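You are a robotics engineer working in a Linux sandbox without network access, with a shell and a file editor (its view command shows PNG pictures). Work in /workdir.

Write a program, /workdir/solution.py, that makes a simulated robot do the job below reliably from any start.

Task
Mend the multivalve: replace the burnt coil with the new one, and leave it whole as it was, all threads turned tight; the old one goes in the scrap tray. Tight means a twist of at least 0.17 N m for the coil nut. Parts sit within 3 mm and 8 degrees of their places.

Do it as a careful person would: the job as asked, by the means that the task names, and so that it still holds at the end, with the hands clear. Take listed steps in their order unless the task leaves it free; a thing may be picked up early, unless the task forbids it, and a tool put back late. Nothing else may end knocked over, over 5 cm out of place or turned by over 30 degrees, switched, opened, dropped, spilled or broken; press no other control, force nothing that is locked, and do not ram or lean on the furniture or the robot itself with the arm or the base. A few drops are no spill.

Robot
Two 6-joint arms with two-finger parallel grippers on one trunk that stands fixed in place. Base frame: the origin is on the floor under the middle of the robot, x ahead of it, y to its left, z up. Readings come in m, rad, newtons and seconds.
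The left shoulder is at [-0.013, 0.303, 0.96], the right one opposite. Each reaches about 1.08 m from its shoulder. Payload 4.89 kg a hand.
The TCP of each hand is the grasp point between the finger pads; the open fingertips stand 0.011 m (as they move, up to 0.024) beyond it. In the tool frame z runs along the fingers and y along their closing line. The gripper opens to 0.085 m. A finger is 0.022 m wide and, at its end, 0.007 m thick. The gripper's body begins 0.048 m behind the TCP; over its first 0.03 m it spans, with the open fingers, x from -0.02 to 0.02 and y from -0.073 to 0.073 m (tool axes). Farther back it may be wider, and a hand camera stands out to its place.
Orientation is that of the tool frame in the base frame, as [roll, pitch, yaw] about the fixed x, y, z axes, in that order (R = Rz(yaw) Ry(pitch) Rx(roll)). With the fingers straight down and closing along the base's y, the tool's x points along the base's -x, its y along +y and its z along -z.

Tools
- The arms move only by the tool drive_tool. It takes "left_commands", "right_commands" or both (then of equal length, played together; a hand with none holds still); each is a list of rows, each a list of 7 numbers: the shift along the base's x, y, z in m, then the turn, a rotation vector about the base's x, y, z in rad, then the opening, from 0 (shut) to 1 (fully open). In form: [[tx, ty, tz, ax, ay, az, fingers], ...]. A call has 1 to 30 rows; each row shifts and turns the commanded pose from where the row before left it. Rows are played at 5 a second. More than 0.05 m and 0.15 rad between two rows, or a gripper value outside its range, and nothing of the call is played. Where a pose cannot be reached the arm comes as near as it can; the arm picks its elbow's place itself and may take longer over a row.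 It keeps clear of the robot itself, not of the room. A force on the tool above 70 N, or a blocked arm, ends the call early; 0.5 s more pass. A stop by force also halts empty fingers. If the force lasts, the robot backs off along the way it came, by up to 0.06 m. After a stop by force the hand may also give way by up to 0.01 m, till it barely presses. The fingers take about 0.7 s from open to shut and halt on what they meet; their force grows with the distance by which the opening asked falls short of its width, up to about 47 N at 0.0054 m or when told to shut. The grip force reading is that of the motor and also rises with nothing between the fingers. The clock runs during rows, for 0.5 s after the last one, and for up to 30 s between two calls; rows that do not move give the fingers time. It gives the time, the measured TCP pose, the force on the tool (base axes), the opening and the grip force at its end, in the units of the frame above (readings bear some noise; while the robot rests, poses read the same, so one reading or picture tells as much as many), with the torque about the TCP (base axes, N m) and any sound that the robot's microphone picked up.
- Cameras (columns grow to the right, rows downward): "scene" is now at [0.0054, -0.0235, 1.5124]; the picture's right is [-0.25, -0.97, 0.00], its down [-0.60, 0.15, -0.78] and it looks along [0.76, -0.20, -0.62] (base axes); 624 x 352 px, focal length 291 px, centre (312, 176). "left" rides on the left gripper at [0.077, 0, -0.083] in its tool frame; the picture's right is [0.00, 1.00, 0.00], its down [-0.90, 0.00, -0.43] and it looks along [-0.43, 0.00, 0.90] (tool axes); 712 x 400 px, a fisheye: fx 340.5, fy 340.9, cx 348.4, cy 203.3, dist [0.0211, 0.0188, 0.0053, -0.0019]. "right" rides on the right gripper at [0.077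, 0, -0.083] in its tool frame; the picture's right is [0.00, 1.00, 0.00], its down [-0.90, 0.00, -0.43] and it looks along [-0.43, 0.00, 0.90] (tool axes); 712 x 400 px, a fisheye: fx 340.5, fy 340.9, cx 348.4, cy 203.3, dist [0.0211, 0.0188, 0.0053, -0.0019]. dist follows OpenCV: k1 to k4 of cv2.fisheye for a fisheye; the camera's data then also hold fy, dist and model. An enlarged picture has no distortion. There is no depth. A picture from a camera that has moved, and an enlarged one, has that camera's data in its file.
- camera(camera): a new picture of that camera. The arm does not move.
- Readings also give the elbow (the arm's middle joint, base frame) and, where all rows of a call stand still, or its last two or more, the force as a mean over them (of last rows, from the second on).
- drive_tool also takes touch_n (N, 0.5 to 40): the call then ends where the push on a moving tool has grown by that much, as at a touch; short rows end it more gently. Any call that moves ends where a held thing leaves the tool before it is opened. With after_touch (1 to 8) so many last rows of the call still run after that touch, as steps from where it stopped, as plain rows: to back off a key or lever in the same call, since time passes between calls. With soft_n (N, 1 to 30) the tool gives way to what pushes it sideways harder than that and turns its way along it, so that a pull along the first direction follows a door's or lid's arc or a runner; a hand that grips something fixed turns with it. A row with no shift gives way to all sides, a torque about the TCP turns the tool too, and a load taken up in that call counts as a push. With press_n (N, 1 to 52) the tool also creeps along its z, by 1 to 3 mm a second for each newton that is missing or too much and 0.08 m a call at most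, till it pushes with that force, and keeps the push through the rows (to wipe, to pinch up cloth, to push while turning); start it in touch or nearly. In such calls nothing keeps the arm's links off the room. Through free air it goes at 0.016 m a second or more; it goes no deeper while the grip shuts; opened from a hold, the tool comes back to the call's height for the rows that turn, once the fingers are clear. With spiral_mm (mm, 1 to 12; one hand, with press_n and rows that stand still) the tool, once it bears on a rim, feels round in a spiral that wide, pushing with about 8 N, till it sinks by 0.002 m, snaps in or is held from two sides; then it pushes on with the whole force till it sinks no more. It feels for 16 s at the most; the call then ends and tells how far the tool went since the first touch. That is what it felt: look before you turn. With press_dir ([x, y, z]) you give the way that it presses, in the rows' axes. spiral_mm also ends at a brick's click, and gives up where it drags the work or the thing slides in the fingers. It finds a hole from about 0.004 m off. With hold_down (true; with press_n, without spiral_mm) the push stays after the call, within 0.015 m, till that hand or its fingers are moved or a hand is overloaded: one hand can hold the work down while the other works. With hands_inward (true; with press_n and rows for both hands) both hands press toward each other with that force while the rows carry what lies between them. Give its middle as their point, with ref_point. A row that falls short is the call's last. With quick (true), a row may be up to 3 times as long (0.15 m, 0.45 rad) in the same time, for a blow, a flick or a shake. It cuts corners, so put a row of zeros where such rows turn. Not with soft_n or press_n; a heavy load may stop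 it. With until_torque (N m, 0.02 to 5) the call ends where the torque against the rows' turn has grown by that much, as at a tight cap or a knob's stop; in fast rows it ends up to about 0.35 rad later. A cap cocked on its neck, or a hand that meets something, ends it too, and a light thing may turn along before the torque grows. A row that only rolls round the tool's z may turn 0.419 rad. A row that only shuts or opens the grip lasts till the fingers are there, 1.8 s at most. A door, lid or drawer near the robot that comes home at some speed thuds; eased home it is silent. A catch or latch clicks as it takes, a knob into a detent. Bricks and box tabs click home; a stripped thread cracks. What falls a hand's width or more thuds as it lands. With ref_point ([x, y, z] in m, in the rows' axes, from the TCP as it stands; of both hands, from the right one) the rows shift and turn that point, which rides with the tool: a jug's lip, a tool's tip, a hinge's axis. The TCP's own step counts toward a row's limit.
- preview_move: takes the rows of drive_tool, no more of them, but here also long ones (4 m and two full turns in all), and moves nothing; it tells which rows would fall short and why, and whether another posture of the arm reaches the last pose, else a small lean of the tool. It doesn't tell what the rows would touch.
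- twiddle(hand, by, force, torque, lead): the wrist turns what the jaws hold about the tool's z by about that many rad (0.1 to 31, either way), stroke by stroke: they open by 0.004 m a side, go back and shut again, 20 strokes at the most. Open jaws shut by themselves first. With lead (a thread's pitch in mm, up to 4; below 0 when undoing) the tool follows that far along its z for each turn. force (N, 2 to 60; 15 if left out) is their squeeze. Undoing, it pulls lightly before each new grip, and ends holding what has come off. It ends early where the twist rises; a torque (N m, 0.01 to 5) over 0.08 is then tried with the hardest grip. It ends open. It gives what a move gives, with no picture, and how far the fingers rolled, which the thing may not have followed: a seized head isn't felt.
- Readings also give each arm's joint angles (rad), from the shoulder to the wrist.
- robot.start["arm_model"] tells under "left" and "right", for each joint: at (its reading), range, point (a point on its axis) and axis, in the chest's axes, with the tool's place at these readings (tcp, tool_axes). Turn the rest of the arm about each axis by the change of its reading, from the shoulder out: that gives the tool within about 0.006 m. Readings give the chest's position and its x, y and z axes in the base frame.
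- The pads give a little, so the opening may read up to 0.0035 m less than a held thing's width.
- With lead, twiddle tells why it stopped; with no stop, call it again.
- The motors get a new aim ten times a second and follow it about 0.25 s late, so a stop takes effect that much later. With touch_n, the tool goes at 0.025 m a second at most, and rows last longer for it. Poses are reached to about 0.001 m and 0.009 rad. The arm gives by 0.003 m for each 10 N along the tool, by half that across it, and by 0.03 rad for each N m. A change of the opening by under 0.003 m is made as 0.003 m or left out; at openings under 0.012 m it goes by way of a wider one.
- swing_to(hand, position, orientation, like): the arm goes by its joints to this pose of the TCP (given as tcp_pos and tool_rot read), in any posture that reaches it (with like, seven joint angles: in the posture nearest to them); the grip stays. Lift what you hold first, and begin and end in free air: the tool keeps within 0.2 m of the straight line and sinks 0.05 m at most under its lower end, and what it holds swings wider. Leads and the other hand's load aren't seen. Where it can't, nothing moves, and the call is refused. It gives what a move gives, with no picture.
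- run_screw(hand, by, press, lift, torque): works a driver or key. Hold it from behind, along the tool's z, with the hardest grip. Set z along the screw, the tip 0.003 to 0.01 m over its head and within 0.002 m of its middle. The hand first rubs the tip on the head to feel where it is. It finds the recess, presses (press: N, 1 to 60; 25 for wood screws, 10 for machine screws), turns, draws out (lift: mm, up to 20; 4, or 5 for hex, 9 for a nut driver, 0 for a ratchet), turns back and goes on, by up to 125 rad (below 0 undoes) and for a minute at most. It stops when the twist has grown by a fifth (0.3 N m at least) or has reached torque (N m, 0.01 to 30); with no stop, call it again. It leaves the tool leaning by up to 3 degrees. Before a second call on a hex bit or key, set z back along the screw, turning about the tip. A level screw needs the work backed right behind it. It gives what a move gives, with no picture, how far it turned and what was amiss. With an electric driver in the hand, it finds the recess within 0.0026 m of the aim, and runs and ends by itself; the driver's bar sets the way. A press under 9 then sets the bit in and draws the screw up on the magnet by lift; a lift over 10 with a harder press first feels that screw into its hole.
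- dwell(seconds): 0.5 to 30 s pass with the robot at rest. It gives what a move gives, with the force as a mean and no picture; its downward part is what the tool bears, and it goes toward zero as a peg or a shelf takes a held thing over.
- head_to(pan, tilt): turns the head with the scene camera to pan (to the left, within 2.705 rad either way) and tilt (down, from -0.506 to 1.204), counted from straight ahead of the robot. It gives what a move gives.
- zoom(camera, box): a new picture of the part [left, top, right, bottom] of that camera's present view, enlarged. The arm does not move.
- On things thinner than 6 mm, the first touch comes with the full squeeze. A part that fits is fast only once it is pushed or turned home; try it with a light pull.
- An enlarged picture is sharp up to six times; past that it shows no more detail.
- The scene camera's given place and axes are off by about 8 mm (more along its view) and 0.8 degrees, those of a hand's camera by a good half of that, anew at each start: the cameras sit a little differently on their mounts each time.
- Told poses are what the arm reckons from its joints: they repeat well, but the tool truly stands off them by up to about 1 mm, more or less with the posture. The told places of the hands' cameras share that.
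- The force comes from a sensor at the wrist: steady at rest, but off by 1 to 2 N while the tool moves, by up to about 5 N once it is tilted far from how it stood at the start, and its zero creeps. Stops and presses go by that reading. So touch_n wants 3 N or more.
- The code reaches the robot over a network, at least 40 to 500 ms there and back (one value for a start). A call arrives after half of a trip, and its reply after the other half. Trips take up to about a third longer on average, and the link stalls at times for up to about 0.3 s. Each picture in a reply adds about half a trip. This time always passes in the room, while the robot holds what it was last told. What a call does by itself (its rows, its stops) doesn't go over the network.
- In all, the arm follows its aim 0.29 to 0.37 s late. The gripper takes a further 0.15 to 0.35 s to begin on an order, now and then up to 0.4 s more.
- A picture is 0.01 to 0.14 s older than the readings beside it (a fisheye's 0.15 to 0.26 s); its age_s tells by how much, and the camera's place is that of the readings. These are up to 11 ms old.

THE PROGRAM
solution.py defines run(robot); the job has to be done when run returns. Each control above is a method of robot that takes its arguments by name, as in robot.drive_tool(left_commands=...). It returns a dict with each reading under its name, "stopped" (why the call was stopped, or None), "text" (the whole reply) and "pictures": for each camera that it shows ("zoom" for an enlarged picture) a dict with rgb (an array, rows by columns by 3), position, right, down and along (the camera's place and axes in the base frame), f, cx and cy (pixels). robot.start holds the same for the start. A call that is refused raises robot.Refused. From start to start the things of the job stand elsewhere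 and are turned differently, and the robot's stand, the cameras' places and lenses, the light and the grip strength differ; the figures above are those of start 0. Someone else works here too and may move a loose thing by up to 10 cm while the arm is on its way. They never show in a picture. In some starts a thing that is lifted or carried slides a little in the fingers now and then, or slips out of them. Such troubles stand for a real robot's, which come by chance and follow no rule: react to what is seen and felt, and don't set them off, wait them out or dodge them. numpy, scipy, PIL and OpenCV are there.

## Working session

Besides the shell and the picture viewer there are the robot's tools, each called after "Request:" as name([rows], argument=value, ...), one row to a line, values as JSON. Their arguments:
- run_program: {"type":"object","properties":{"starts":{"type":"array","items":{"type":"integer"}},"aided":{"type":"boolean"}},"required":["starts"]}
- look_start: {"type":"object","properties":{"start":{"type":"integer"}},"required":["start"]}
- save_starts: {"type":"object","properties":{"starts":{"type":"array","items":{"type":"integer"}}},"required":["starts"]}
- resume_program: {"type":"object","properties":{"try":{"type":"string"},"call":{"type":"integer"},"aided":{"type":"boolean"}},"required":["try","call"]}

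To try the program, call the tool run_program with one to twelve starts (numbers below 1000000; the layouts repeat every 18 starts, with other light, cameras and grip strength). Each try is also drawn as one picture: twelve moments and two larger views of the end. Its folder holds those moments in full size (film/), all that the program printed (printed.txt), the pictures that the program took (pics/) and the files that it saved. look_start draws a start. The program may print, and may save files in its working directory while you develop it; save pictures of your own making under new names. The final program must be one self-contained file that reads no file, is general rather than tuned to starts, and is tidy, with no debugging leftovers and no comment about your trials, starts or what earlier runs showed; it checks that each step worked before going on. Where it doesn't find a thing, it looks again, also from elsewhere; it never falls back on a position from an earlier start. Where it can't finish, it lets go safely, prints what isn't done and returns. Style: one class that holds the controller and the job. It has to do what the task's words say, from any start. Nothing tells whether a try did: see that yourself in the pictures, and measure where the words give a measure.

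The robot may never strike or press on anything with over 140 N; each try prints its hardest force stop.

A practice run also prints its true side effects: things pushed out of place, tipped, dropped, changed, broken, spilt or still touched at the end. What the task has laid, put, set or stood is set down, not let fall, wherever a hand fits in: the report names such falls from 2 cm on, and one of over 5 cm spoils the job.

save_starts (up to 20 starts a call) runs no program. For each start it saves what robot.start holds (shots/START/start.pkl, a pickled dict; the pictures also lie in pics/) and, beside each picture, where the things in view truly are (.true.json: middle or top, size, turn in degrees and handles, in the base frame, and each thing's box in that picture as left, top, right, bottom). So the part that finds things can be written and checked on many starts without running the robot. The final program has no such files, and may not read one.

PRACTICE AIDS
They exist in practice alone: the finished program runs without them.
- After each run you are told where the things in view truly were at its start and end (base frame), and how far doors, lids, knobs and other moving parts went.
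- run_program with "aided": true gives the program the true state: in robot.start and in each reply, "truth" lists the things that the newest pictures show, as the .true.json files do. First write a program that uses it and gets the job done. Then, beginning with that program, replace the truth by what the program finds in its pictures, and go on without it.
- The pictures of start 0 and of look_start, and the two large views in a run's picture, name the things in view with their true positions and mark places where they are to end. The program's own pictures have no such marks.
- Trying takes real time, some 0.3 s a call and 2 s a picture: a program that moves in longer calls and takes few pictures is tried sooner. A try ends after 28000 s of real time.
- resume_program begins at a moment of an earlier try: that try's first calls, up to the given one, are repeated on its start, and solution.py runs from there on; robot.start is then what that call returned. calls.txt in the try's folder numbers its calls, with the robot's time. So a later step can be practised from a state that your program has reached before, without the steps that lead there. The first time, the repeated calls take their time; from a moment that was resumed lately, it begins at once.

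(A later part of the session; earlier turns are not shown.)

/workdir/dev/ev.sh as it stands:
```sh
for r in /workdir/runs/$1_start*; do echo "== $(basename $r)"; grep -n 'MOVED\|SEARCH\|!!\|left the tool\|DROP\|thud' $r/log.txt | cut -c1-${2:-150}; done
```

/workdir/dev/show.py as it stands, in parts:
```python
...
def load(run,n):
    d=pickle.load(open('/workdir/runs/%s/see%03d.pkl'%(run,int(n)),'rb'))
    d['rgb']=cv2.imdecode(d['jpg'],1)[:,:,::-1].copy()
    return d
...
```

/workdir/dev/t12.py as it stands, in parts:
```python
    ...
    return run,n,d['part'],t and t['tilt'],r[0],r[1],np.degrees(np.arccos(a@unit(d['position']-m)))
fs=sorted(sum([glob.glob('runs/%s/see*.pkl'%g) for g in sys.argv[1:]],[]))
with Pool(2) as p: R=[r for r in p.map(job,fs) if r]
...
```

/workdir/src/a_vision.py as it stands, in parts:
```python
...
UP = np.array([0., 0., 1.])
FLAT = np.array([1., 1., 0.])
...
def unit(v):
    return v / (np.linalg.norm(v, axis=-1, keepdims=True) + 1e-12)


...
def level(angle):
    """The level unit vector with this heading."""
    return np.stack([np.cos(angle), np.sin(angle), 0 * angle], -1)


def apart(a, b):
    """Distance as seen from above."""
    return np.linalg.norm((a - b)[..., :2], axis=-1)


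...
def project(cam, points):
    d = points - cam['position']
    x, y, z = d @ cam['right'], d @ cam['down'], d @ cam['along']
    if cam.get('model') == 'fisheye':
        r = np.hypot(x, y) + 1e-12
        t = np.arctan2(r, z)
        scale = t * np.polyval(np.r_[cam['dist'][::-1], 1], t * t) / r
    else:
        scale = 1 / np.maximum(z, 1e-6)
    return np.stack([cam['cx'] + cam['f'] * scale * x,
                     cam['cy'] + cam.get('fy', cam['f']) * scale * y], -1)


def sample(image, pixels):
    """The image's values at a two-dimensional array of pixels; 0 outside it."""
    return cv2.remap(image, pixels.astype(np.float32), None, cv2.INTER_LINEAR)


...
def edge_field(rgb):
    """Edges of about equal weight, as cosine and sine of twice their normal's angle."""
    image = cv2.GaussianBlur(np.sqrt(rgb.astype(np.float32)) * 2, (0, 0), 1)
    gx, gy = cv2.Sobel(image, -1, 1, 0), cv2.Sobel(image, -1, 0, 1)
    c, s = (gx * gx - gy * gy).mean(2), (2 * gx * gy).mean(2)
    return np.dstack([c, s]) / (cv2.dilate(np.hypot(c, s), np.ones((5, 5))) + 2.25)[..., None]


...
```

Request:
run_program(starts=[0,1,2,3,4,5], aided=true)

```text
start 0: the program ran to its end; ended at 653 s after 353 calls; force stops 0; side effects: none; picture: runs/017_start0/film.png
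truly, at the start (base frame, m): coil middle [0.827, -0.485, 0.777], turned -51.0 degrees; housing lid middle [0.81, -0.322, 0.864], turned -87.0 degrees; burnt coil middle [0.809, -0.305, 0.845], turned -87.0 degrees; scrap top [0.89, -0.127, 0.766], turned -84.0 degrees
truly, at the end (base frame, m): coil middle [0.81, -0.305, 0.845], turned -38.0 degrees; sealing collar middle [0.809, -0.305, 0.865], turned -87.0 degrees; coil nut middle [0.838, -0.303, 0.836], turned 81.0 degrees; housing lid middle [0.826, -0.007, 0.802], turned -64.0 degrees; burnt coil middle [0.888, -0.133, 0.781], turned -52.0 degrees; scrap top [0.89, -0.127, 0.766], turned -84.0 degrees; multivalve middle [0.81, -0.322, 0.819], turned -87.0 degrees; duster middle [0.721, -0.152, 0.774], its own corners [[0.76, -0.098, 0.765], [0.75, -0.095, 0.771], [0.737, -0.082, 0.772], [0.758, -0.096, 0.783]], 29% lying open; scrap tray middle [0.89, -0.127, 0.775], turned -84.0 degrees; leaflet middle [1.172, -0.306, 0.895], turned -88.0 degrees; quotation sheet middle [0.914, -0.737, 0.995], its own corners [[0.994, -0.573, 0.994], [0.786, -0.607, 0.995], [0.834, -0.9, 0.995], [1.042, -0.866, 0.995]], 100% lying open
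truly, parts that move: next turn key slides from 0 (shut) to 3 (open) mm: -0 at the start, -0 to -0 on the way, -0 at the end; back turn key slides from 0 (shut) to 3 (open) mm: -0 at the start, -0 to -0 on the way, -0 at the end; till cash key slides from 0 (shut) to 3 (open) mm: -0 at the start, -0 to -0 on the way, -0 at the end; till total key slides from 0 (shut) to 3 (open) mm: -0 at the start, -0 to -0 on the way, -0 at the end; till void key slides from 0 (shut) to 3 (open) mm: -0 at the start, -0 to -0 on the way, -0 at the end
Trying again to start the nut on its thread: the nut slipped out of the fingers
Trying again to start the nut on its thread: the hand met something above the nut
Trying again to start the nut on its thread: the hand met something above the nut
Trying again to start the nut on its thread: the hand met something above the nut
Trying again to start the nut on its thread: the hand met something above the nut
Trying again to start the nut on its thread: the hand met something above the nut
Trying again to start the nut on its thread: the hand met something above the nut
Trying again to start the nut on its thread: the hand met something above the nut
Stopped: could not start the nut on its thread. Not done: start the nut on its thread; tighten the nut; press the lid on; see that the burnt coil is still in the tray

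start 1: the program ran to its end; ended at 266 s after 124 calls; force stops 0; side effects: none; picture: runs/017_start1/film.png
truly, at the start (base frame, m): coil middle [0.888, 0.186, 0.778], turned -142.0 degrees; sealing collar middle [0.778, 0.364, 0.866], turned -42.0 degrees; coil nut middle [0.778, 0.364, 0.877], turned -141.0 degrees; housing lid middle [0.79, 0.353, 0.865], turned -42.0 degrees; burnt coil middle [0.778, 0.364, 0.846], turned -42.0 degrees; scrap top [0.708, 0.546, 0.767], turned -39.0 degrees; next turn key middle [0.464, 0.561, 0.79], slid to -0.0 (shut 0.0, open 0.003); back turn key middle [0.43, 0.592, 0.79], slid to -0.0 (shut 0.0, open 0.003); turn call box middle [0.451, 0.573, 0.775], turned -42.0 degrees; duster middle [0.607, 0.41, 0.775], its own corners [[0.596, 0.475, 0.766], [0.587, 0.469, 0.772], [0.568, 0.47, 0.773], [0.593, 0.475, 0.784]], 29% lying open
truly, at the end (base frame, m): coil middle [0.888, 0.186, 0.778], turned -142.0 degrees; sealing collar middle [0.778, 0.364, 0.866], turned -42.0 degrees; coil nut middle [0.778, 0.364, 0.877], turned -141.0 degrees; housing lid middle [0.942, 0.593, 0.806], turned -36.0 degrees; burnt coil middle [0.778, 0.364, 0.846], turned -42.0 degrees; scrap top [0.708, 0.546, 0.767], turned -39.0 degrees; multivalve middle [0.79, 0.353, 0.82], turned -42.0 degrees; quotation sheet middle [1.158, 0.135, 0.996], its own corners [[1.098, 0.306, 0.995], [0.976, 0.135, 0.996], [1.218, -0.037, 0.996], [1.34, 0.134, 0.996]], 100% lying open; pen middle [1.208, 0.074, 1.0], turned -97.0 degrees
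truly, parts that move: next turn key slides from 0 (shut) to 3 (open) mm: -0 at the start, -0 to -0 on the way, -0 at the end; back turn key slides from 0 (shut) to 3 (open) mm: -0 at the start, -0 to -0 on the way, -0 at the end; till cash key slides from 0 (shut) to 3 (open) mm: -0 at the start, -0 to -0 on the way, -0 at the end; till total key slides from 0 (shut) to 3 (open) mm: -0 at the start, -0 to -0 on the way, -0 at the end; till void key slides from 0 (shut) to 3 (open) mm: -0 at the start, -0 to -0 on the way, -0 at the end; till no sale key slides from 0 (shut) to 3 (open) mm: -0 at the start, -0 to -0 on the way, -0 at the end
Stopped: the lid is nowhere to be seen. Not done: take the lid off; find the post; take the nut off; take the collar off; put the burnt coil in the scrap tray; fit the new coil; fit the collar; start the nut on its thread; tighten the nut; press the lid on; see that the burnt coil is still in the tray

start 2: the program ran to its end; ended at 322 s after 123 calls; force stops 0; side effects: none; picture: runs/017_start2/film.png
truly, at the start (base frame, m): coil middle [1.018, 0.132, 0.771], turned 167.0 degrees; sealing collar middle [0.864, 0.213, 0.858], turned -51.0 degrees; coil nut middle [0.864, 0.213, 0.869], turned -51.0 degrees; housing lid middle [0.874, 0.2, 0.858], turned -51.0 degrees; burnt coil middle [0.864, 0.213, 0.839], turned -51.0 degrees; scrap top [0.823, 0.404, 0.76], turned -48.0 degrees; next turn key middle [0.585, 0.457, 0.783], slid to -0.0 (shut 0.0, open 0.003); back turn key middle [0.556, 0.493, 0.783], slid to -0.0 (shut 0.0, open 0.003); turn call box middle [0.574, 0.471, 0.768], turned -51.0 degrees
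truly, at the end (base frame, m): 
truly, parts that move: next turn key slides from 0 (shut) to 3 (open) mm: -0 at the start, -0 to -0 on the way, -0 at the end; back turn key slides from 0 (shut) to 3 (open) mm: -0 at the start, -0 to -0 on the way, -0 at the end; till cash key slides from 0 (shut) to 3 (open) mm: -0 at the start, -0 to -0 on the way, -0 at the end; till total key slides from 0 (shut) to 3 (open) mm: -0 at the start, -0 to -0 on the way, -0 at the end; till void key slides from 0 (shut) to 3 (open) mm: -0 at the start, -0 to -0 on the way, -0 at the end
Stopped: the lid is nowhere to be seen. Not done: take the lid off; find the post; take the nut off; take the collar off; put the burnt coil in the scrap tray; fit the new coil; fit the collar; start the nut on its thread; tighten the nut; press the lid on; see that the burnt coil is still in the tray

start 3: the program ran to its end; ended at 931 s after 481 calls; force stops 0; side effects: none; picture: runs/017_start3/film.png
truly, at the start (base frame, m): coil middle [0.945, -0.419, 0.784], turned 60.0 degrees; sealing collar middle [0.81, -0.289, 0.872], turned -84.0 degrees; coil nut middle [0.81, -0.289, 0.883], turned 98.0 degrees; housing lid middle [0.811, -0.306, 0.872], turned -84.0 degrees; burnt coil middle [0.81, -0.289, 0.852], turned -84.0 degrees; scrap top [0.88, -0.107, 0.773], turned -81.0 degrees; next turn key middle [0.709, 0.067, 0.796], slid to -0.0 (shut 0.0, open 0.003); back turn key middle [0.704, 0.113, 0.796], slid to -0.0 (shut 0.0, open 0.003); turn call box middle [0.707, 0.085, 0.781], turned -84.0 degrees; duster middle [0.713, -0.141, 0.781], its own corners [[0.749, -0.086, 0.772], [0.738, -0.083, 0.778], [0.725, -0.071, 0.779], [0.746, -0.083, 0.79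]], 29% lying open
truly, at the end (base frame, m): coil middle [0.809, -0.289, 0.852], turned 117.0 degrees; sealing collar middle [0.81, -0.289, 0.872], turned -43.0 degrees; coil nut middle [0.81, -0.289, 0.882], turned -59.0 degrees; housing lid middle [0.811, -0.306, 0.872], turned -83.0 degrees; burnt coil middle [0.878, -0.112, 0.788], turned -71.0 degrees; scrap top [0.88, -0.107, 0.773], turned -81.0 degrees; scrap tray middle [0.88, -0.107, 0.782], turned -81.0 degrees; duster middle [0.713, -0.141, 0.781], its own corners [[0.749, -0.086, 0.772], [0.738, -0.083, 0.778], [0.725, -0.071, 0.779], [0.746, -0.083, 0.79]], 29% lying open; multivalve middle [0.811, -0.306, 0.826], turned -84.0 degrees; next turn key middle [0.709, 0.067, 0.796], slid to -0.0 (shut 0.0, open 0.003); bulb kit box middle [0.895, 0.116, 0.804], turned -79.0 degrees; turn call box middle [0.707, 0.085, 0.781], turned -84.0 degrees; back turn key middle [0.704, 0.113, 0.796], slid to -0.0 (shut 0.0, open 0.003); leaflet middle [1.166, -0.235, 0.902], turned -94.0 degrees; till cash key middle [1.031, 0.115, 0.822], slid to -0.0 (shut 0.0, open 0.003); till total key middle [1.079, 0.121, 0.822], slid to -0.0 (shut 0.0, open 0.003)
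truly, parts that move: next turn key slides from 0 (shut) to 3 (open) mm: -0 at the start, -0 to -0 on the way, -0 at the end; back turn key slides from 0 (shut) to 3 (open) mm: -0 at the start, -0 to -0 on the way, -0 at the end; till cash key slides from 0 (shut) to 3 (open) mm: -0 at the start, -0 to -0 on the way, -0 at the end; till total key slides from 0 (shut) to 3 (open) mm: -0 at the start, -0 to -0 on the way, -0 at the end; till void key slides from 0 (shut) to 3 (open) mm: -0 at the start, -0 to -0 on the way, -0 at the end
Trying again to take the nut off: the nut slipped out of the fingers
Trying again to take the nut off: the nut slipped out of the fingers
Trying again to take the collar off: the collar slipped out of the fingers
Trying again to take the collar off: the collar slipped out of the fingers
The multivalve is mended.

start 4: the program ran to its end; ended at 673 s after 276 calls; force stops 0; side effects: none; picture: runs/017_start4/film.png
truly, at the start (base frame, m): coil middle [1.044, 0.145, 0.766], turned 101.0 degrees; sealing collar middle [0.805, 0.268, 0.853], turned -46.0 degrees; coil nut middle [0.805, 0.268, 0.865], turned 93.0 degrees; housing lid middle [0.816, 0.256, 0.853], turned -46.0 degrees; burnt coil middle [0.805, 0.268, 0.834], turned -46.0 degrees; scrap top [0.75, 0.455, 0.755], turned -43.0 degrees; next turn key middle [0.508, 0.49, 0.778], slid to -0.0 (shut 0.0, open 0.003); back turn key middle [0.476, 0.523, 0.778], slid to -0.0 (shut 0.0, open 0.003); turn call box middle [0.496, 0.503, 0.763], turned -46.0 degrees; coin middle [0.368, 0.625, 0.756], turned -136.0 degrees; bulb kit box middle [0.626, 0.642, 0.786], turned -41.0 degrees; duster middle [0.638, 0.327, 0.762], its own corners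 [[0.633, 0.393, 0.754], [0.623, 0.388, 0.759], [0.605, 0.39, 0.76], [0.629, 0.393, 0.772]], 29% lying open; coin middle [0.382, 0.65, 0.756], turned -136.0 degrees; coin middle [0.339, 0.63, 0.756], turned -136.0 degrees; oil filter box middle [0.529, 0.728, 0.801], turned -52.0 degrees; coin dish middle [0.357, 0.647, 0.76], turned -136.0 degrees
truly, at the end (base frame, m): 
truly, parts that move: next turn key slides from 0 (shut) to 3 (open) mm: -0 at the start, -0 to -0 on the way, -0 at the end; back turn key slides from 0 (shut) to 3 (open) mm: -0 at the start, -0 to -0 on the way, -0 at the end; till cash key slides from 0 (shut) to 3 (open) mm: -0 at the start, -0 to -0 on the way, -0 at the end; till total key slides from 0 (shut) to 3 (open) mm: -0 at the start, -0 to -0 on the way, -0 at the end; till void key slides from 0 (shut) to 3 (open) mm: -0 at the start, -0 to -0 on the way, -0 at the end
Trying again to take the lid off: the lid slipped out of the fingers
Trying again to take the lid off: the lid slipped out of the fingers
Trying again to take the lid off: no steady view of the lid
Trying again to take the lid off: the hand met something above the lid
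Trying again to take the lid off: the hand met something on its way down
Trying again to take the lid off: the hand met something on its way down
Trying again to take the lid off: the hand met something on its way down
Trying again to take the lid off: the hand met something on its way down
Stopped: could not take the lid off. Not done: take the lid off; find the post; take the nut off; take the collar off; put the burnt coil in the scrap tray; fit the new coil; fit the collar; start the nut on its thread; tighten the nut; press the lid on; see that the burnt coil is still in the tray

start 5: the program ran to its end; ended at 463 s after 213 calls; force stops 0; side effects: mv nut on the floor; picture: runs/017_start5/film.png
truly, at the start (base frame, m): coil middle [0.85, 0.163, 0.784], turned 40.0 degrees; sealing collar middle [0.753, 0.386, 0.872], turned -48.0 degrees; coil nut middle [0.753, 0.386, 0.884], turned 99.0 degrees; housing lid middle [0.765, 0.373, 0.871], turned -48.0 degrees; burnt coil middle [0.753, 0.386, 0.852], turned -48.0 degrees; scrap top [0.705, 0.575, 0.773], turned -45.0 degrees; next turn key middle [0.465, 0.617, 0.796], slid to -0.0 (shut 0.0, open 0.003); back turn key middle [0.434, 0.652, 0.796], slid to -0.0 (shut 0.0, open 0.003); turn call box middle [0.453, 0.631, 0.781], turned -48.0 degrees; duster middle [0.589, 0.45, 0.781], its own corners [[0.586, 0.516, 0.772], [0.576, 0.512, 0.778], [0.558, 0.515, 0.779], [0.582, 0.517, 0.79]], 29% lying open; bulb kit box middle [0.588, 0.765, 0.814], turned -135.0 degrees; scrap tray middle [0.705, 0.575, 0.782], turned -45.0 degrees
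truly, at the end (base frame, m): coil middle [0.85, 0.163, 0.784], turned 40.0 degrees; sealing collar middle [0.753, 0.386, 0.872], turned -48.0 degrees; housing lid middle [0.945, 0.434, 0.809], turned -46.0 degrees; burnt coil middle [0.753, 0.386, 0.852], turned -48.0 degrees; scrap top [0.705, 0.575, 0.773], turned -45.0 degrees; quotation sheet middle [1.105, 0.114, 1.002], its own corners [[1.065, 0.291, 1.001], [0.924, 0.135, 1.002], [1.144, -0.064, 1.001], [1.285, 0.092, 1.001]], 100% lying open; multivalve middle [0.765, 0.373, 0.826], turned -48.0 degrees; pen middle [1.148, 0.048, 1.006], turned -103.0 degrees
truly, parts that move: next turn key slides from 0 (shut) to 3 (open) mm: -0 at the start, -0 to -0 on the way, -0 at the end; back turn key slides from 0 (shut) to 3 (open) mm: -0 at the start, -0 to -0 on the way, -0 at the end; till cash key slides from 0 (shut) to 3 (open) mm: -0 at the start, -0 to -0 on the way, -0 at the end; till total key slides from 0 (shut) to 3 (open) mm: -0 at the start, -0 to -0 on the way, -0 at the end
Trying again to take the nut off: the nut slipped out of the fingers
Stopped: the nut is nowhere to be seen. Not done: take the nut off; take the collar off; put the burnt coil in the scrap tray; fit the new coil; fit the collar; start the nut on its thread; tighten the nut; press the lid on; see that the burnt coil is still in the tray
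```

```bash
cd /workdir && sh dev/ev.sh 017
```

```text
== 017_start0
59:  MOVED coin [0.71, 0.25, 0.768] -> [0.738, 0.26, 0.768] tilt 0
295:  DROP nut at [18.6 21.3 162.5] []
297:SEARCH nut t=448
311:  !! fit Retry('the nut slipped out of the fingers')
320:SEARCH nut t=480
347:  !! grasp Retry('the hand met something above the nut')
348:  !! fit Retry('the hand met something above the nut')
362:  !! grasp Retry('the hand met something above the nut')
363:  !! fit Retry('the hand met something above the nut')
374:SEARCH nut t=534
399:  !! grasp Retry('the hand met something above the nut')
400:  !! fit Retry('the hand met something above the nut')
415:  !! grasp Retry('the hand met something above the nut')
416:  !! fit Retry('the hand met something above the nut')
432:  !! grasp Retry('the hand met something above the nut')
433:  !! fit Retry('the hand met something above the nut')
447:  !! grasp Retry('the hand met something above the nut')
448:  !! fit Retry('the hand met something above the nut')
462:  !! grasp Retry('the hand met something above the nut')
463:  !! fit Retry('the hand met something above the nut')
== 017_start1
45:  DROP lid at [88.0 160.1 222.3] []
47:SEARCH lid t=70
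128:  !! search RuntimeError('the lid is nowhere to be seen')
130:  !! park RuntimeError('the lid is nowhere to be seen')
== 017_start2
48:  DROP lid at [48.9 132.6 222.8] []
50:SEARCH lid t=89
127:  !! search RuntimeError('the lid is nowhere to be seen')
129:  !! park RuntimeError('the lid is nowhere to be seen')
== 017_start3
133:  DROP nut at [15.2 25.4 169.9] ['heard: thud']
135:SEARCH nut t=208
149:  !! park Retry('the nut slipped out of the fingers')
168:  DROP nut at [122.3 85.0 71.8] []
170:SEARCH nut t=266
180:  !! park Retry('the nut slipped out of the fingers')
226:  DROP collar at [-135.7 30.0 155.2] []
228:SEARCH collar t=351
240:  !! park Retry('the collar slipped out of the fingers')
257:  DROP collar at [-134.5 30.1 68.7] []
259:SEARCH collar t=414
268:  !! park Retry('the collar slipped out of the fingers')
348:  MOVED coil [0.945, -0.419, 0.784] -> [0.982, -0.475, 0.784] tilt 0
350:SEARCH new coil t=546
== 017_start4
45:  DROP lid at [68.2 97.4 222.6] []
47:SEARCH lid t=78
75:  !! park Retry('the lid slipped out of the fingers')
94:  DROP lid at [90.6 135.8 222.4] ['heard: thud']
96:SEARCH lid t=192
146:  !! park Retry('the lid slipped out of the fingers')
156:SEARCH lid t=349
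202:SEARCH lid t=463
253:  !! park Retry('no steady view of the lid')
267:  !! grasp Retry('the hand met something above the lid')
268:  !! park Retry('the hand met something above the lid')
277:SEARCH lid t=599
299:  !! park Retry('the hand met something on its way down')
307:  !! park Retry('the hand met something on its way down')
315:  !! park Retry('the hand met something on its way down')
323:  !! park Retry('the hand met something on its way down')
== 017_start5
128:  DROP nut at [32.0 66.5 170.1] ['heard: thud']
130:SEARCH nut t=222
141:  !! park Retry('the nut slipped out of the fingers')
158:  DROP nut at [-10.8 -131.1 169.5] ['heard: thud, thud']
160:SEARCH nut t=290
234:  !! search RuntimeError('the nut is nowhere to be seen')
236:  !! park RuntimeError('the nut is nowhere to be seen')
```

```bash
cd /workdir && sed -n 45,75p runs/017_start1/log.txt | grep -v '^      ' | cut -c1-150; sed -n 48,62p runs/017_start2/log.txt | grep -v '^      ' | cut -c1-150; sed -n 45,110p runs/017_start4/log.txt | grep -v '^      ' | cut -c1-150
```

```text
  DROP lid at [88.0 160.1 222.3] []
SEARCH lid t=70
    wide#14
    see#15 lid 0.00 [874.8 242.7 835.3] d [0.0 0.0 0.0] ax [0.000 0.000 1.000] ERR [-67.2 -350.3 -2.7] tilt 162 yaw -36.0 0.5s
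    see#16 lid 0.25 [985.1 537.6 909.4] d [-20.1 -2.4 14.2] ax [-0.612 -0.162 0.774] ERR [43.1 -55.4 71.4] tilt 162 yaw -36.0 0.5s
    see#17 lid 0.38 [702.0 715.5 834.2] d [-2.8 -1.3 -1.1] ax [0.806 0.571 0.156] ERR [-240.0 122.5 -3.8] tilt 162 yaw -36.0 0.2s
    see#18 lid 0.32 [700.1 708.1 884.3] d [3.8 -9.2 11.4] ax [0.723 0.566 0.396] ERR [-241.9 115.1 46.3] tilt 162 yaw -36.0 0.3s
    see#19 lid 0.27 [716.6 694.6 859.0] d [0.7 -4.6 2.9] ax [0.317 -0.563 0.763] ERR [-225.4 101.6 21.0] tilt 162 yaw -36.0 0.3s
    see#20 lid 0.24 [1047.3 551.9 860.2] d [20.2 7.0 -15.1] ax [-0.268 0.498 0.824] ERR [105.3 -41.1 22.2] tilt 162 yaw -36.0 0.5s
    wide#21
    see#22 lid 0.22 [719.5 702.5 840.8] d [17.5 -13.0 6.6] ax [0.887 0.360 -0.291] ERR [-222.5 109.5 2.8] tilt 162 yaw -36.0 0.2s
    see#23 lid 0.09 [684.7 702.6 880.6] d [-15.5 -5.4 -3.6] ax [0.820 0.568 -0.068] ERR [-257.3 109.6 42.6] tilt 162 yaw -36.0 0.2s
    see#24 lid 0.45 [1042.9 665.1 894.0] d [-6.8 -11.7 8.1] ax [0.351 0.443 0.825] ERR [100.9 72.1 56.0] tilt 162 yaw -36.0 0.4s
    wide#25
    see#26 lid 0.35 [1049.5 667.5 885.2] d [6.6 2.5 -8.9] ax [0.525 0.612 0.592] ERR [107.5 74.5 47.2] tilt 162 yaw -36.0 0.2s
    see#27 lid 0.00 [702.0 715.5 834.2] d [0.0 0.0 0.0] ax [0.000 0.000 1.000] ERR [-240.0 122.5 -3.8] tilt 162 yaw -36.0 0.1s
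    see#28 lid 0.00 [700.1 708.1 884.3] d [0.0 0.0 0.0] ax [0.000 0.000 1.000] ERR [-241.9 115.1 46.3] tilt 162 yaw -36.0 0.1s
    see#29 lid 0.00 [884.8 246.7 835.3] d [0.0 0.0 0.0] ax [0.000 0.000 1.000] ERR [-57.2 -346.3 -2.7] tilt 162 yaw -36.0 0.3s
  DROP lid at [48.9 132.6 222.8] []
SEARCH lid t=89
    wide#14
    see#15 lid 0.00 [989.5 158.7 827.5] d [0.0 0.0 0.0] ax [0.000 0.000 1.000]  0.4s
    see#16 lid 0.00 [976.5 170.9 851.7] d [0.0 0.0 0.0] ax [0.000 0.000 1.000]  0.4s
    see#17 lid 0.00 [963.5 184.9 875.9] d [0.0 0.0 0.0] ax [0.000 0.000 1.000]  0.4s
    see#18 lid 0.00 [953.9 196.8 899.8] d [0.0 0.0 0.0] ax [0.000 0.000 1.000]  0.5s
    see#19 lid 0.20 [815.8 615.5 834.1] d [4.3 -3.3 6.6] ax [0.407 -0.841 0.357]  0.3s
    see#20 lid 0.00 [811.1 599.4 850.5] d [0.0 0.0 0.0] ax [0.000 0.000 1.000]  0.4s
  DROP lid at [68.2 97.4 222.6] []
SEARCH lid t=78
    wide#14
    see#15 lid 0.00 [1002.1 181.3 822.2] d [0.0 0.0 0.0] ax [0.000 0.000 1.000] ERR [173.1 -114.7 -53.8] tilt 33 yaw -36.0 0.4s
    see#16 lid 0.00 [971.2 213.2 863.9] d [0.0 0.0 0.0] ax [0.000 0.000 1.000] ERR [142.2 -82.8 -12.1] tilt 33 yaw -36.0 0.5s
    see#17 lid 0.00 [982.1 195.7 843.1] d [0.0 0.0 0.0] ax [0.000 0.000 1.000] ERR [153.1 -100.3 -32.9] tilt 33 yaw -36.0 0.4s
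    see#18 lid 0.23 [1069.8 366.4 840.2] d [15.8 2.9 -2.2] ax [0.936 0.339 0.093] ERR [240.8 70.4 -35.8] tilt 33 yaw -36.0 0.5s
    see#19 lid 0.08 [928.6 146.3 800.3] d [14.6 -15.0 -21.9] ax [-0.248 -0.528 0.812] ERR [99.6 -149.7 -75.7] tilt 33 yaw -36.0 0.4s
    see#20 lid 0.23 [1069.8 366.5 840.2] d [-6.2 1.2 18.0] ax [0.936 0.339 0.095] ERR [240.8 70.5 -35.8] tilt 33 yaw -36.0 0.4s
    wide#21
    see#22 lid 0.26 [789.6 265.4 829.9] d [3.6 0.1 7.7] ax [-0.054 0.009 0.998] ERR [-39.4 -30.6 -46.1] tilt 33 yaw -36.0 0.5s
    see#23 lid 0.00 [824.1 373.3 822.2] d [0.0 0.0 0.0] ax [0.000 0.000 1.000] ERR [-4.9 77.3 -53.8] tilt 33 yaw -36.0 0.5s
    see#24 lid 0.21 [832.7 355.2 858.3] d [-1.3 -1.0 8.6] ax [-0.672 0.613 0.415] ERR [3.7 59.2 -17.7] tilt 33 yaw -36.0 0.5s
    see#25 lid 0.53 [834.2 312.1 871.8] d [-2.0 2.3 -7.1] ax [0.161 0.533 0.831] ERR [5.2 16.1 -4.2] tilt 33 yaw -36.0 0.4s
    wide#26
    see#27 lid 0.51 [833.4 312.1 870.3] d [-0.9 -0.0 -1.5] ax [0.183 0.521 0.834] ERR [4.4 16.1 -5.7] tilt 33 yaw -36.0 0.2s
  !! park Retry('the lid slipped out of the fingers')
PARK lid t=147
PLAN_GRASP lid t=147
  yaw-heading 1.24 lean -0.59
    see#28 lid 0.50 [833.8 311.8 871.3] d [-0.4 -0.3 -0.5] ax [0.166 0.530 0.831] ERR [4.8 15.8 -4.7] tilt 33 yaw -36.0 0.3s
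GRASP lid t=167
  DROP lid at [90.6 135.8 222.4] ['heard: thud']
SEARCH lid t=192
    wide#29
    see#30 lid 0.00 [1006.4 186.7 822.2] d [0.0 0.0 0.0] ax [0.000 0.000 1.000]  0.4s
    see#31 lid 0.00 [988.2 203.4 842.7] d [0.0 0.0 0.0] ax [0.000 0.000 1.000]  0.5s
    see#32 lid 0.00 [978.9 225.0 863.3] d [0.0 0.0 0.0] ax [0.000 0.000 1.000]  0.5s
    see#33 lid 0.43 [839.4 237.1 798.9] d [1.0 -15.6 -23.3] ax [-0.063 0.505 0.861]  0.4s
    wide#34
```

```bash
cd /workdir && python3 dev/show.py /tmp/a.png 2 712 017_start1:14 017_start2:14 017_start4:14,29; sed -n 30,46p runs/017_start1/log.txt | cut -c1-130; sed -n 295,350p runs/017_start0/log.txt | grep -v '^      ' | cut -c1-150
```

```text
  mount [2.5 2.8 2.0 3.6 1.6 -7.0] knob [791.1 352.8 897.3]
    tray 0.35 [707.1 542.8 788.1] ERR [-0.9 -3.2]
PARK lid t=45
PLAN_GRASP lid t=45
  yaw-heading 0.00 lean 0.00
      48.3 n2 [0.0 0.0 6.0] at [790.9 352.9 957.3] [0.088 -0.007] F [-0.8 -0.2 0.1] Mz -0.03 w 42.9 g 0 
      49.4 n2 [0.2 -0.1 -0.2] at [790.8 352.8 957.3] [0.096 0.002] F [-1.1 0.1 -0.4] Mz -0.06 w 42.9 g 0 
      50.5 n2 [0.0 0.0 0.0] at [790.8 352.9 956.3] [0.096 0.002] F [-0.9 0.0 -0.4] Mz -0.02 w 45.5 g 0 
    see#13 lid 0.44 [790.7 352.9 897.5] d [-0.3 0.1 0.2] ax [0.010 0.011 1.000] ERR [0.7 -0.1 0.5] tilt 0 yaw -42.0 0.3s
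GRASP lid t=50
      52.7 n2 [0.0 0.0 0.0] at [790.8 352.9 956.3] [0.096 0.002] F [-0.6 0.1 -0.3] Mz -0.03 w 41.6 g 0 
      55.4 n10 [-0.1 0.0 -39.0] at [791.1 352.8 917.7] [0.096 0.002] F [-0.4 -0.6 0.5] Mz 0.01 w 41.6 g 0 {'touch_n': 5}
      57.1 n2 [0.0 0.0 0.0] at [791.1 352.7 917.7] [0.096 0.002] F [-0.5 -1.1 0.5] Mz 0.02 w 29.9 g 40 
      60.2 n12 [0.0 0.0 25.0] at [790.9 352.6 942.8] [0.096 0.002] F [-0.3 -0.1 -1.3] Mz -0.02 w 29.9 g 39  heard: pop
      62.4 n7 [0.0 0.0 42.7] at [791.2 352.4 985.4] [0.096 0.002] F [0.0 0.2 -1.6] Mz -0.03 w 29.9 g 40 
  DROP lid at [88.0 160.1 222.3] []
      70.5 n2 [0.0 0.0 0.0] at [879.1 512.9 985.4] [0.276 0.000] F [0.1 0.2 -0.1] Mz -0.03 w 42.4 g 0 
  DROP nut at [18.6 21.3 162.5] []
SEARCH nut t=448
    wide#44
    see#45 nut 0.24 [799.3 -304.6 899.9] d [-10.5 0.4 24.1] ax [-0.114 -0.026 0.993] ERR [-38.7 -1.6 63.9] tilt 0 yaw 81.0 0.8s
    see#46 nut 0.39 [838.5 -303.4 836.7] d [-7.5 -0.4 12.0] ax [-0.022 -0.030 0.999] ERR [0.5 -0.4 0.7] tilt 0 yaw 81.0 0.7s
    see#47 nut 0.00 [797.7 -352.9 768.8] d [0.0 0.0 0.0] ax [0.000 0.000 1.000] ERR [-40.3 -49.9 -67.2] tilt 0 yaw 81.0 0.6s
    see#48 nut 0.13 [773.2 -348.1 805.3] d [2.4 -7.1 -22.6] ax [-0.861 -0.500 -0.086] ERR [-64.8 -45.1 -30.7] tilt 0 yaw 81.0 0.7s
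    see#49 nut 0.00 [791.9 -344.1 798.2] d [0.0 0.0 0.0] ax [0.000 0.000 1.000] ERR [-46.1 -41.1 -37.8] tilt 0 yaw 81.0 0.6s
    see#50 nut 0.18 [771.5 -345.9 783.2] d [1.1 -5.4 -15.2] ax [0.922 0.381 0.075] ERR [-66.5 -42.9 -52.8] tilt 0 yaw 81.0 0.7s
    wide#51
    see#52 nut 0.55 [838.4 -303.4 836.5] d [-0.1 0.1 -0.2] ax [0.001 0.003 1.000] ERR [0.4 -0.4 0.5] tilt 0 yaw 81.0 0.4s
  !! fit Retry('the nut slipped out of the fingers')
FIT nut t=468
PLAN_GRASP nut t=468
  yaw-heading 0.00 lean 0.00
    see#53 nut 0.16 [830.1 -304.8 833.0] d [-8.3 -1.4 -3.5] ax [-0.268 0.030 0.963] ERR [-7.9 -1.8 -3.0] tilt 0 yaw 81.0 0.5s
SEARCH nut t=480
    wide#54
    see#55 nut 0.25 [801.5 -304.8 898.4] d [-8.3 0.1 22.6] ax [-0.121 -0.012 0.993] ERR [-36.5 -1.8 62.4] tilt 0 yaw 81.0 0.6s
    see#56 nut 0.40 [838.9 -303.7 836.2] d [-6.0 0.1 10.6] ax [-0.040 0.010 0.999] ERR [0.9 -0.7 0.2] tilt 0 yaw 81.0 0.6s
    see#57 nut 0.00 [794.4 -351.4 768.8] d [0.0 0.0 0.0] ax [0.000 0.000 1.000] ERR [-43.6 -48.4 -67.2] tilt 0 yaw 81.0 0.6s
    see#58 nut 0.40 [838.9 -303.6 836.2] d [3.8 0.3 -17.7] ax [-0.038 0.009 0.999] ERR [0.9 -0.6 0.2] tilt 0 yaw 81.0 0.8s
    see#59 nut 0.15 [770.2 -339.9 815.0] d [0.2 -1.5 -13.1] ax [0.934 0.358 -0.010] ERR [-67.8 -36.9 -21.0] tilt 0 yaw 81.0 0.6s
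    see#60 nut 0.18 [794.0 -349.9 773.5] d [0.6 -1.6 -24.7] ax [0.395 -0.012 0.919] ERR [-44.0 -46.9 -62.5] tilt 0 yaw 81.0 0.7s
    wide#61
    see#62 nut 0.55 [838.3 -303.5 837.2] d [-0.6 0.1 1.1] ax [-0.004 0.002 1.000] ERR [0.3 -0.5 1.2] tilt 0 yaw 81.0 0.4s
PLAN_GRASP nut t=497
  yaw-heading 0.79 lean 0.00
    see#63 nut 0.41 [838.2 -303.4 837.1] d [-0.1 0.1 -0.1] ax [-0.001 -0.004 1.000] ERR [0.2 -0.4 1.1] tilt 0 yaw 81.0 0.5s
GRASP nut t=506
  !! grasp Retry('the hand met something above the nut')
  !! fit Retry('the hand met something above the nut')
FIT nut t=511
PLAN_GRASP nut t=511
```

View /tmp/a.png

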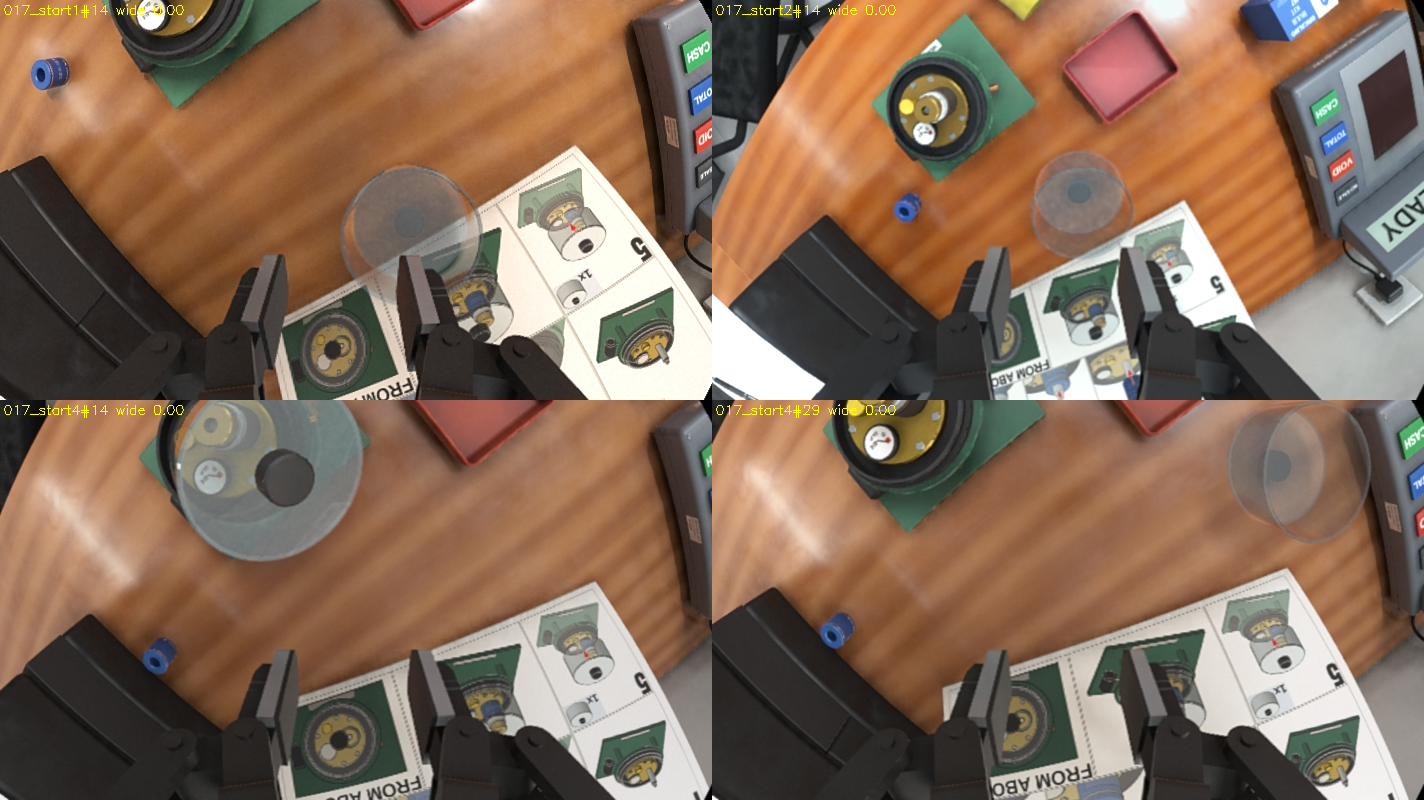

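```bash
cd /workdir && sed -n 336,465p runs/017_start0/log.txt | grep -A1 'STOP\|yaw-head' | grep -v '^--\|STOP' | cut -c1-120 | grep 'yaw-h\|touch_n.: 5'; python3 dev/show.py /tmp/a.png 3 480 017_start0:46,52,53,63 016_start7:16,17
```

```text
  yaw-heading 0.79 lean 0.00
  yaw-heading -0.79 lean -0.10
  yaw-heading -0.20 lean 0.59
  yaw-heading -2.75 lean -0.79
  yaw-heading 1.37 lean -0.88
  yaw-heading -2.16 lean 0.59
  yaw-heading -0.98 lean -0.79
  yaw-heading 2.16 lean 0.59
      647.9 n10 [0.1 0.6 -39.4] at [840.7 -306.9 894.7] [2.139 0.594] F [-0.7 1.1 1.5] Mz 0.05 w 36.7 g 0 {'touch_n': 5}
```

View /tmp/a.png

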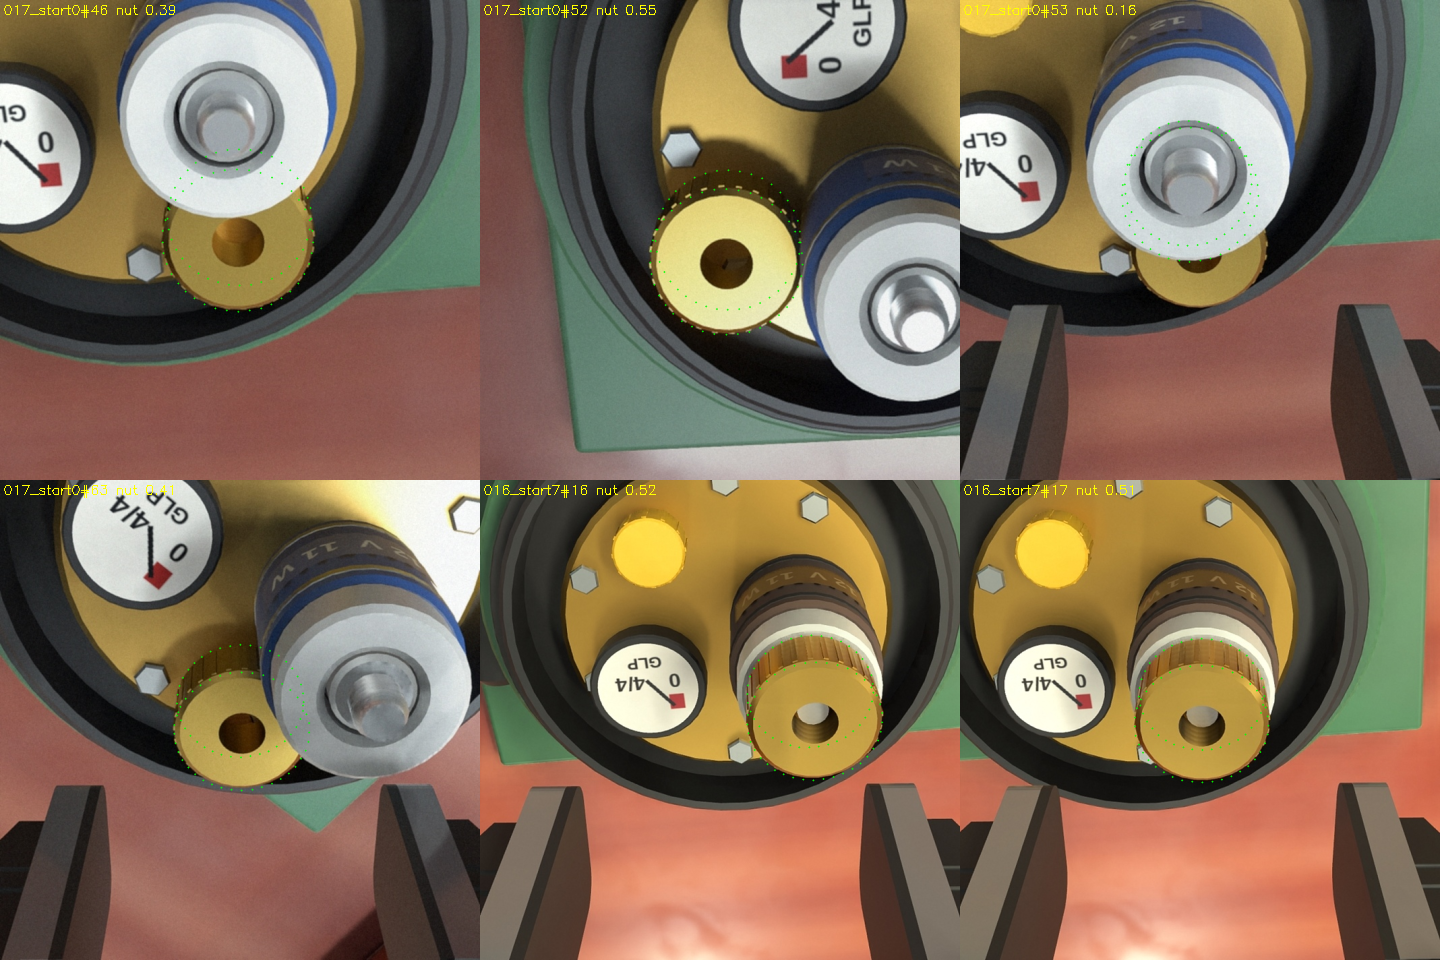

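```bash
cd /workdir && cat > dev/t13.py <<'E'
import sys,glob; sys.path.insert(0,'dev')
from show import *
for run in ('017_start0','016_start7','016_start10'):
    M=pickle.load(open('runs/%s/map.pkl'%run,'rb')); valve=M['valve']
    D=[load(run,f[-7:-4]) for f in sorted(glob.glob('runs/%s/see*.pkl'%run))]
    D=[d for d in D if d['part'] in ('nut','collar','burnt coil') and apart(d['guess'],valve)<.05]
    post=D[1]['fit'][1]*FLAT+valve*UP; X=unit(valve-post); Y=np.cross(UP,X)
    keep=[]
    for d in D:
        if all(np.linalg.norm(d['position']-k['position'])>.02 for k in keep): keep.append(d)
    for d in keep: d['F']=[cv2.GaussianBlur(edge_field(d['rgb']),(0,0),b) for b in (6,3,1.2)]
    t=np.arange(48)*np.pi/24; rng=np.random.default_rng(0)
    for name,x0 in (('gauge',(.016,.019,.08,.0135)),('cap',(.02,-.015,.078,.008))):
      best=[]
      for rep in range(4):
        mean=np.array(x0); C=np.diag([.002,.002,.004,.001])**2
        for it in range(18):
            P=rng.multivariate_normal(mean,C,400); sc=0
            pts=valve+P[:,:1,None]*X+P[:,1:2,None]*Y+P[:,2:3,None]*UP+P[:,3:,None]*level(t)
            for d in keep:
                p=project(d,pts); T=unit(np.roll(p,-1,1)-np.roll(p,1,1)); s=sample(d['F'][it//6],p)
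                sc=sc+(s[...,0]*(T[...,1]**2-T[...,0]**2)-s[...,1]*2*T[...,0]*T[...,1]).mean(1)
            b=P[np.argsort(-sc)[:30]]-mean; mean=mean+b.mean(0); C=.3*C+.7*b.T@b/30
        best.append((round(sc.max()/len(keep),2),*(mean*1e3).round(1)))
      print(run,len(keep),name,[tuple(map(float,b)) for b in sorted(best)[::-1][:2]])
E
python3 dev/t13.py
```

```text
017_start0 14 gauge [(0.25, 19.7, 12.3, 75.0, 13.7), (0.25, 19.7, 12.3, 75.0, 13.7)]
017_start0 14 cap [(0.13, 15.0, -21.9, 76.7, 7.8), (0.13, 15.0, -21.9, 76.7, 7.8)]
016_start7 6 gauge [(0.18, 19.4, 12.8, 75.0, 13.9), (0.18, 19.4, 12.8, 75.0, 13.9)]
016_start7 6 cap [(0.23, 15.6, -21.2, 77.1, 7.9), (0.23, 15.6, -21.2, 77.1, 7.9)]
016_start10 6 gauge [(0.14, 19.8, 12.5, 74.8, 14.0), (0.14, 19.8, 12.5, 74.8, 14.0)]
016_start10 6 cap [(0.18, 15.6, -21.6, 76.7, 8.0), (0.11, 18.1, -22.8, 68.8, 10.7)]
```

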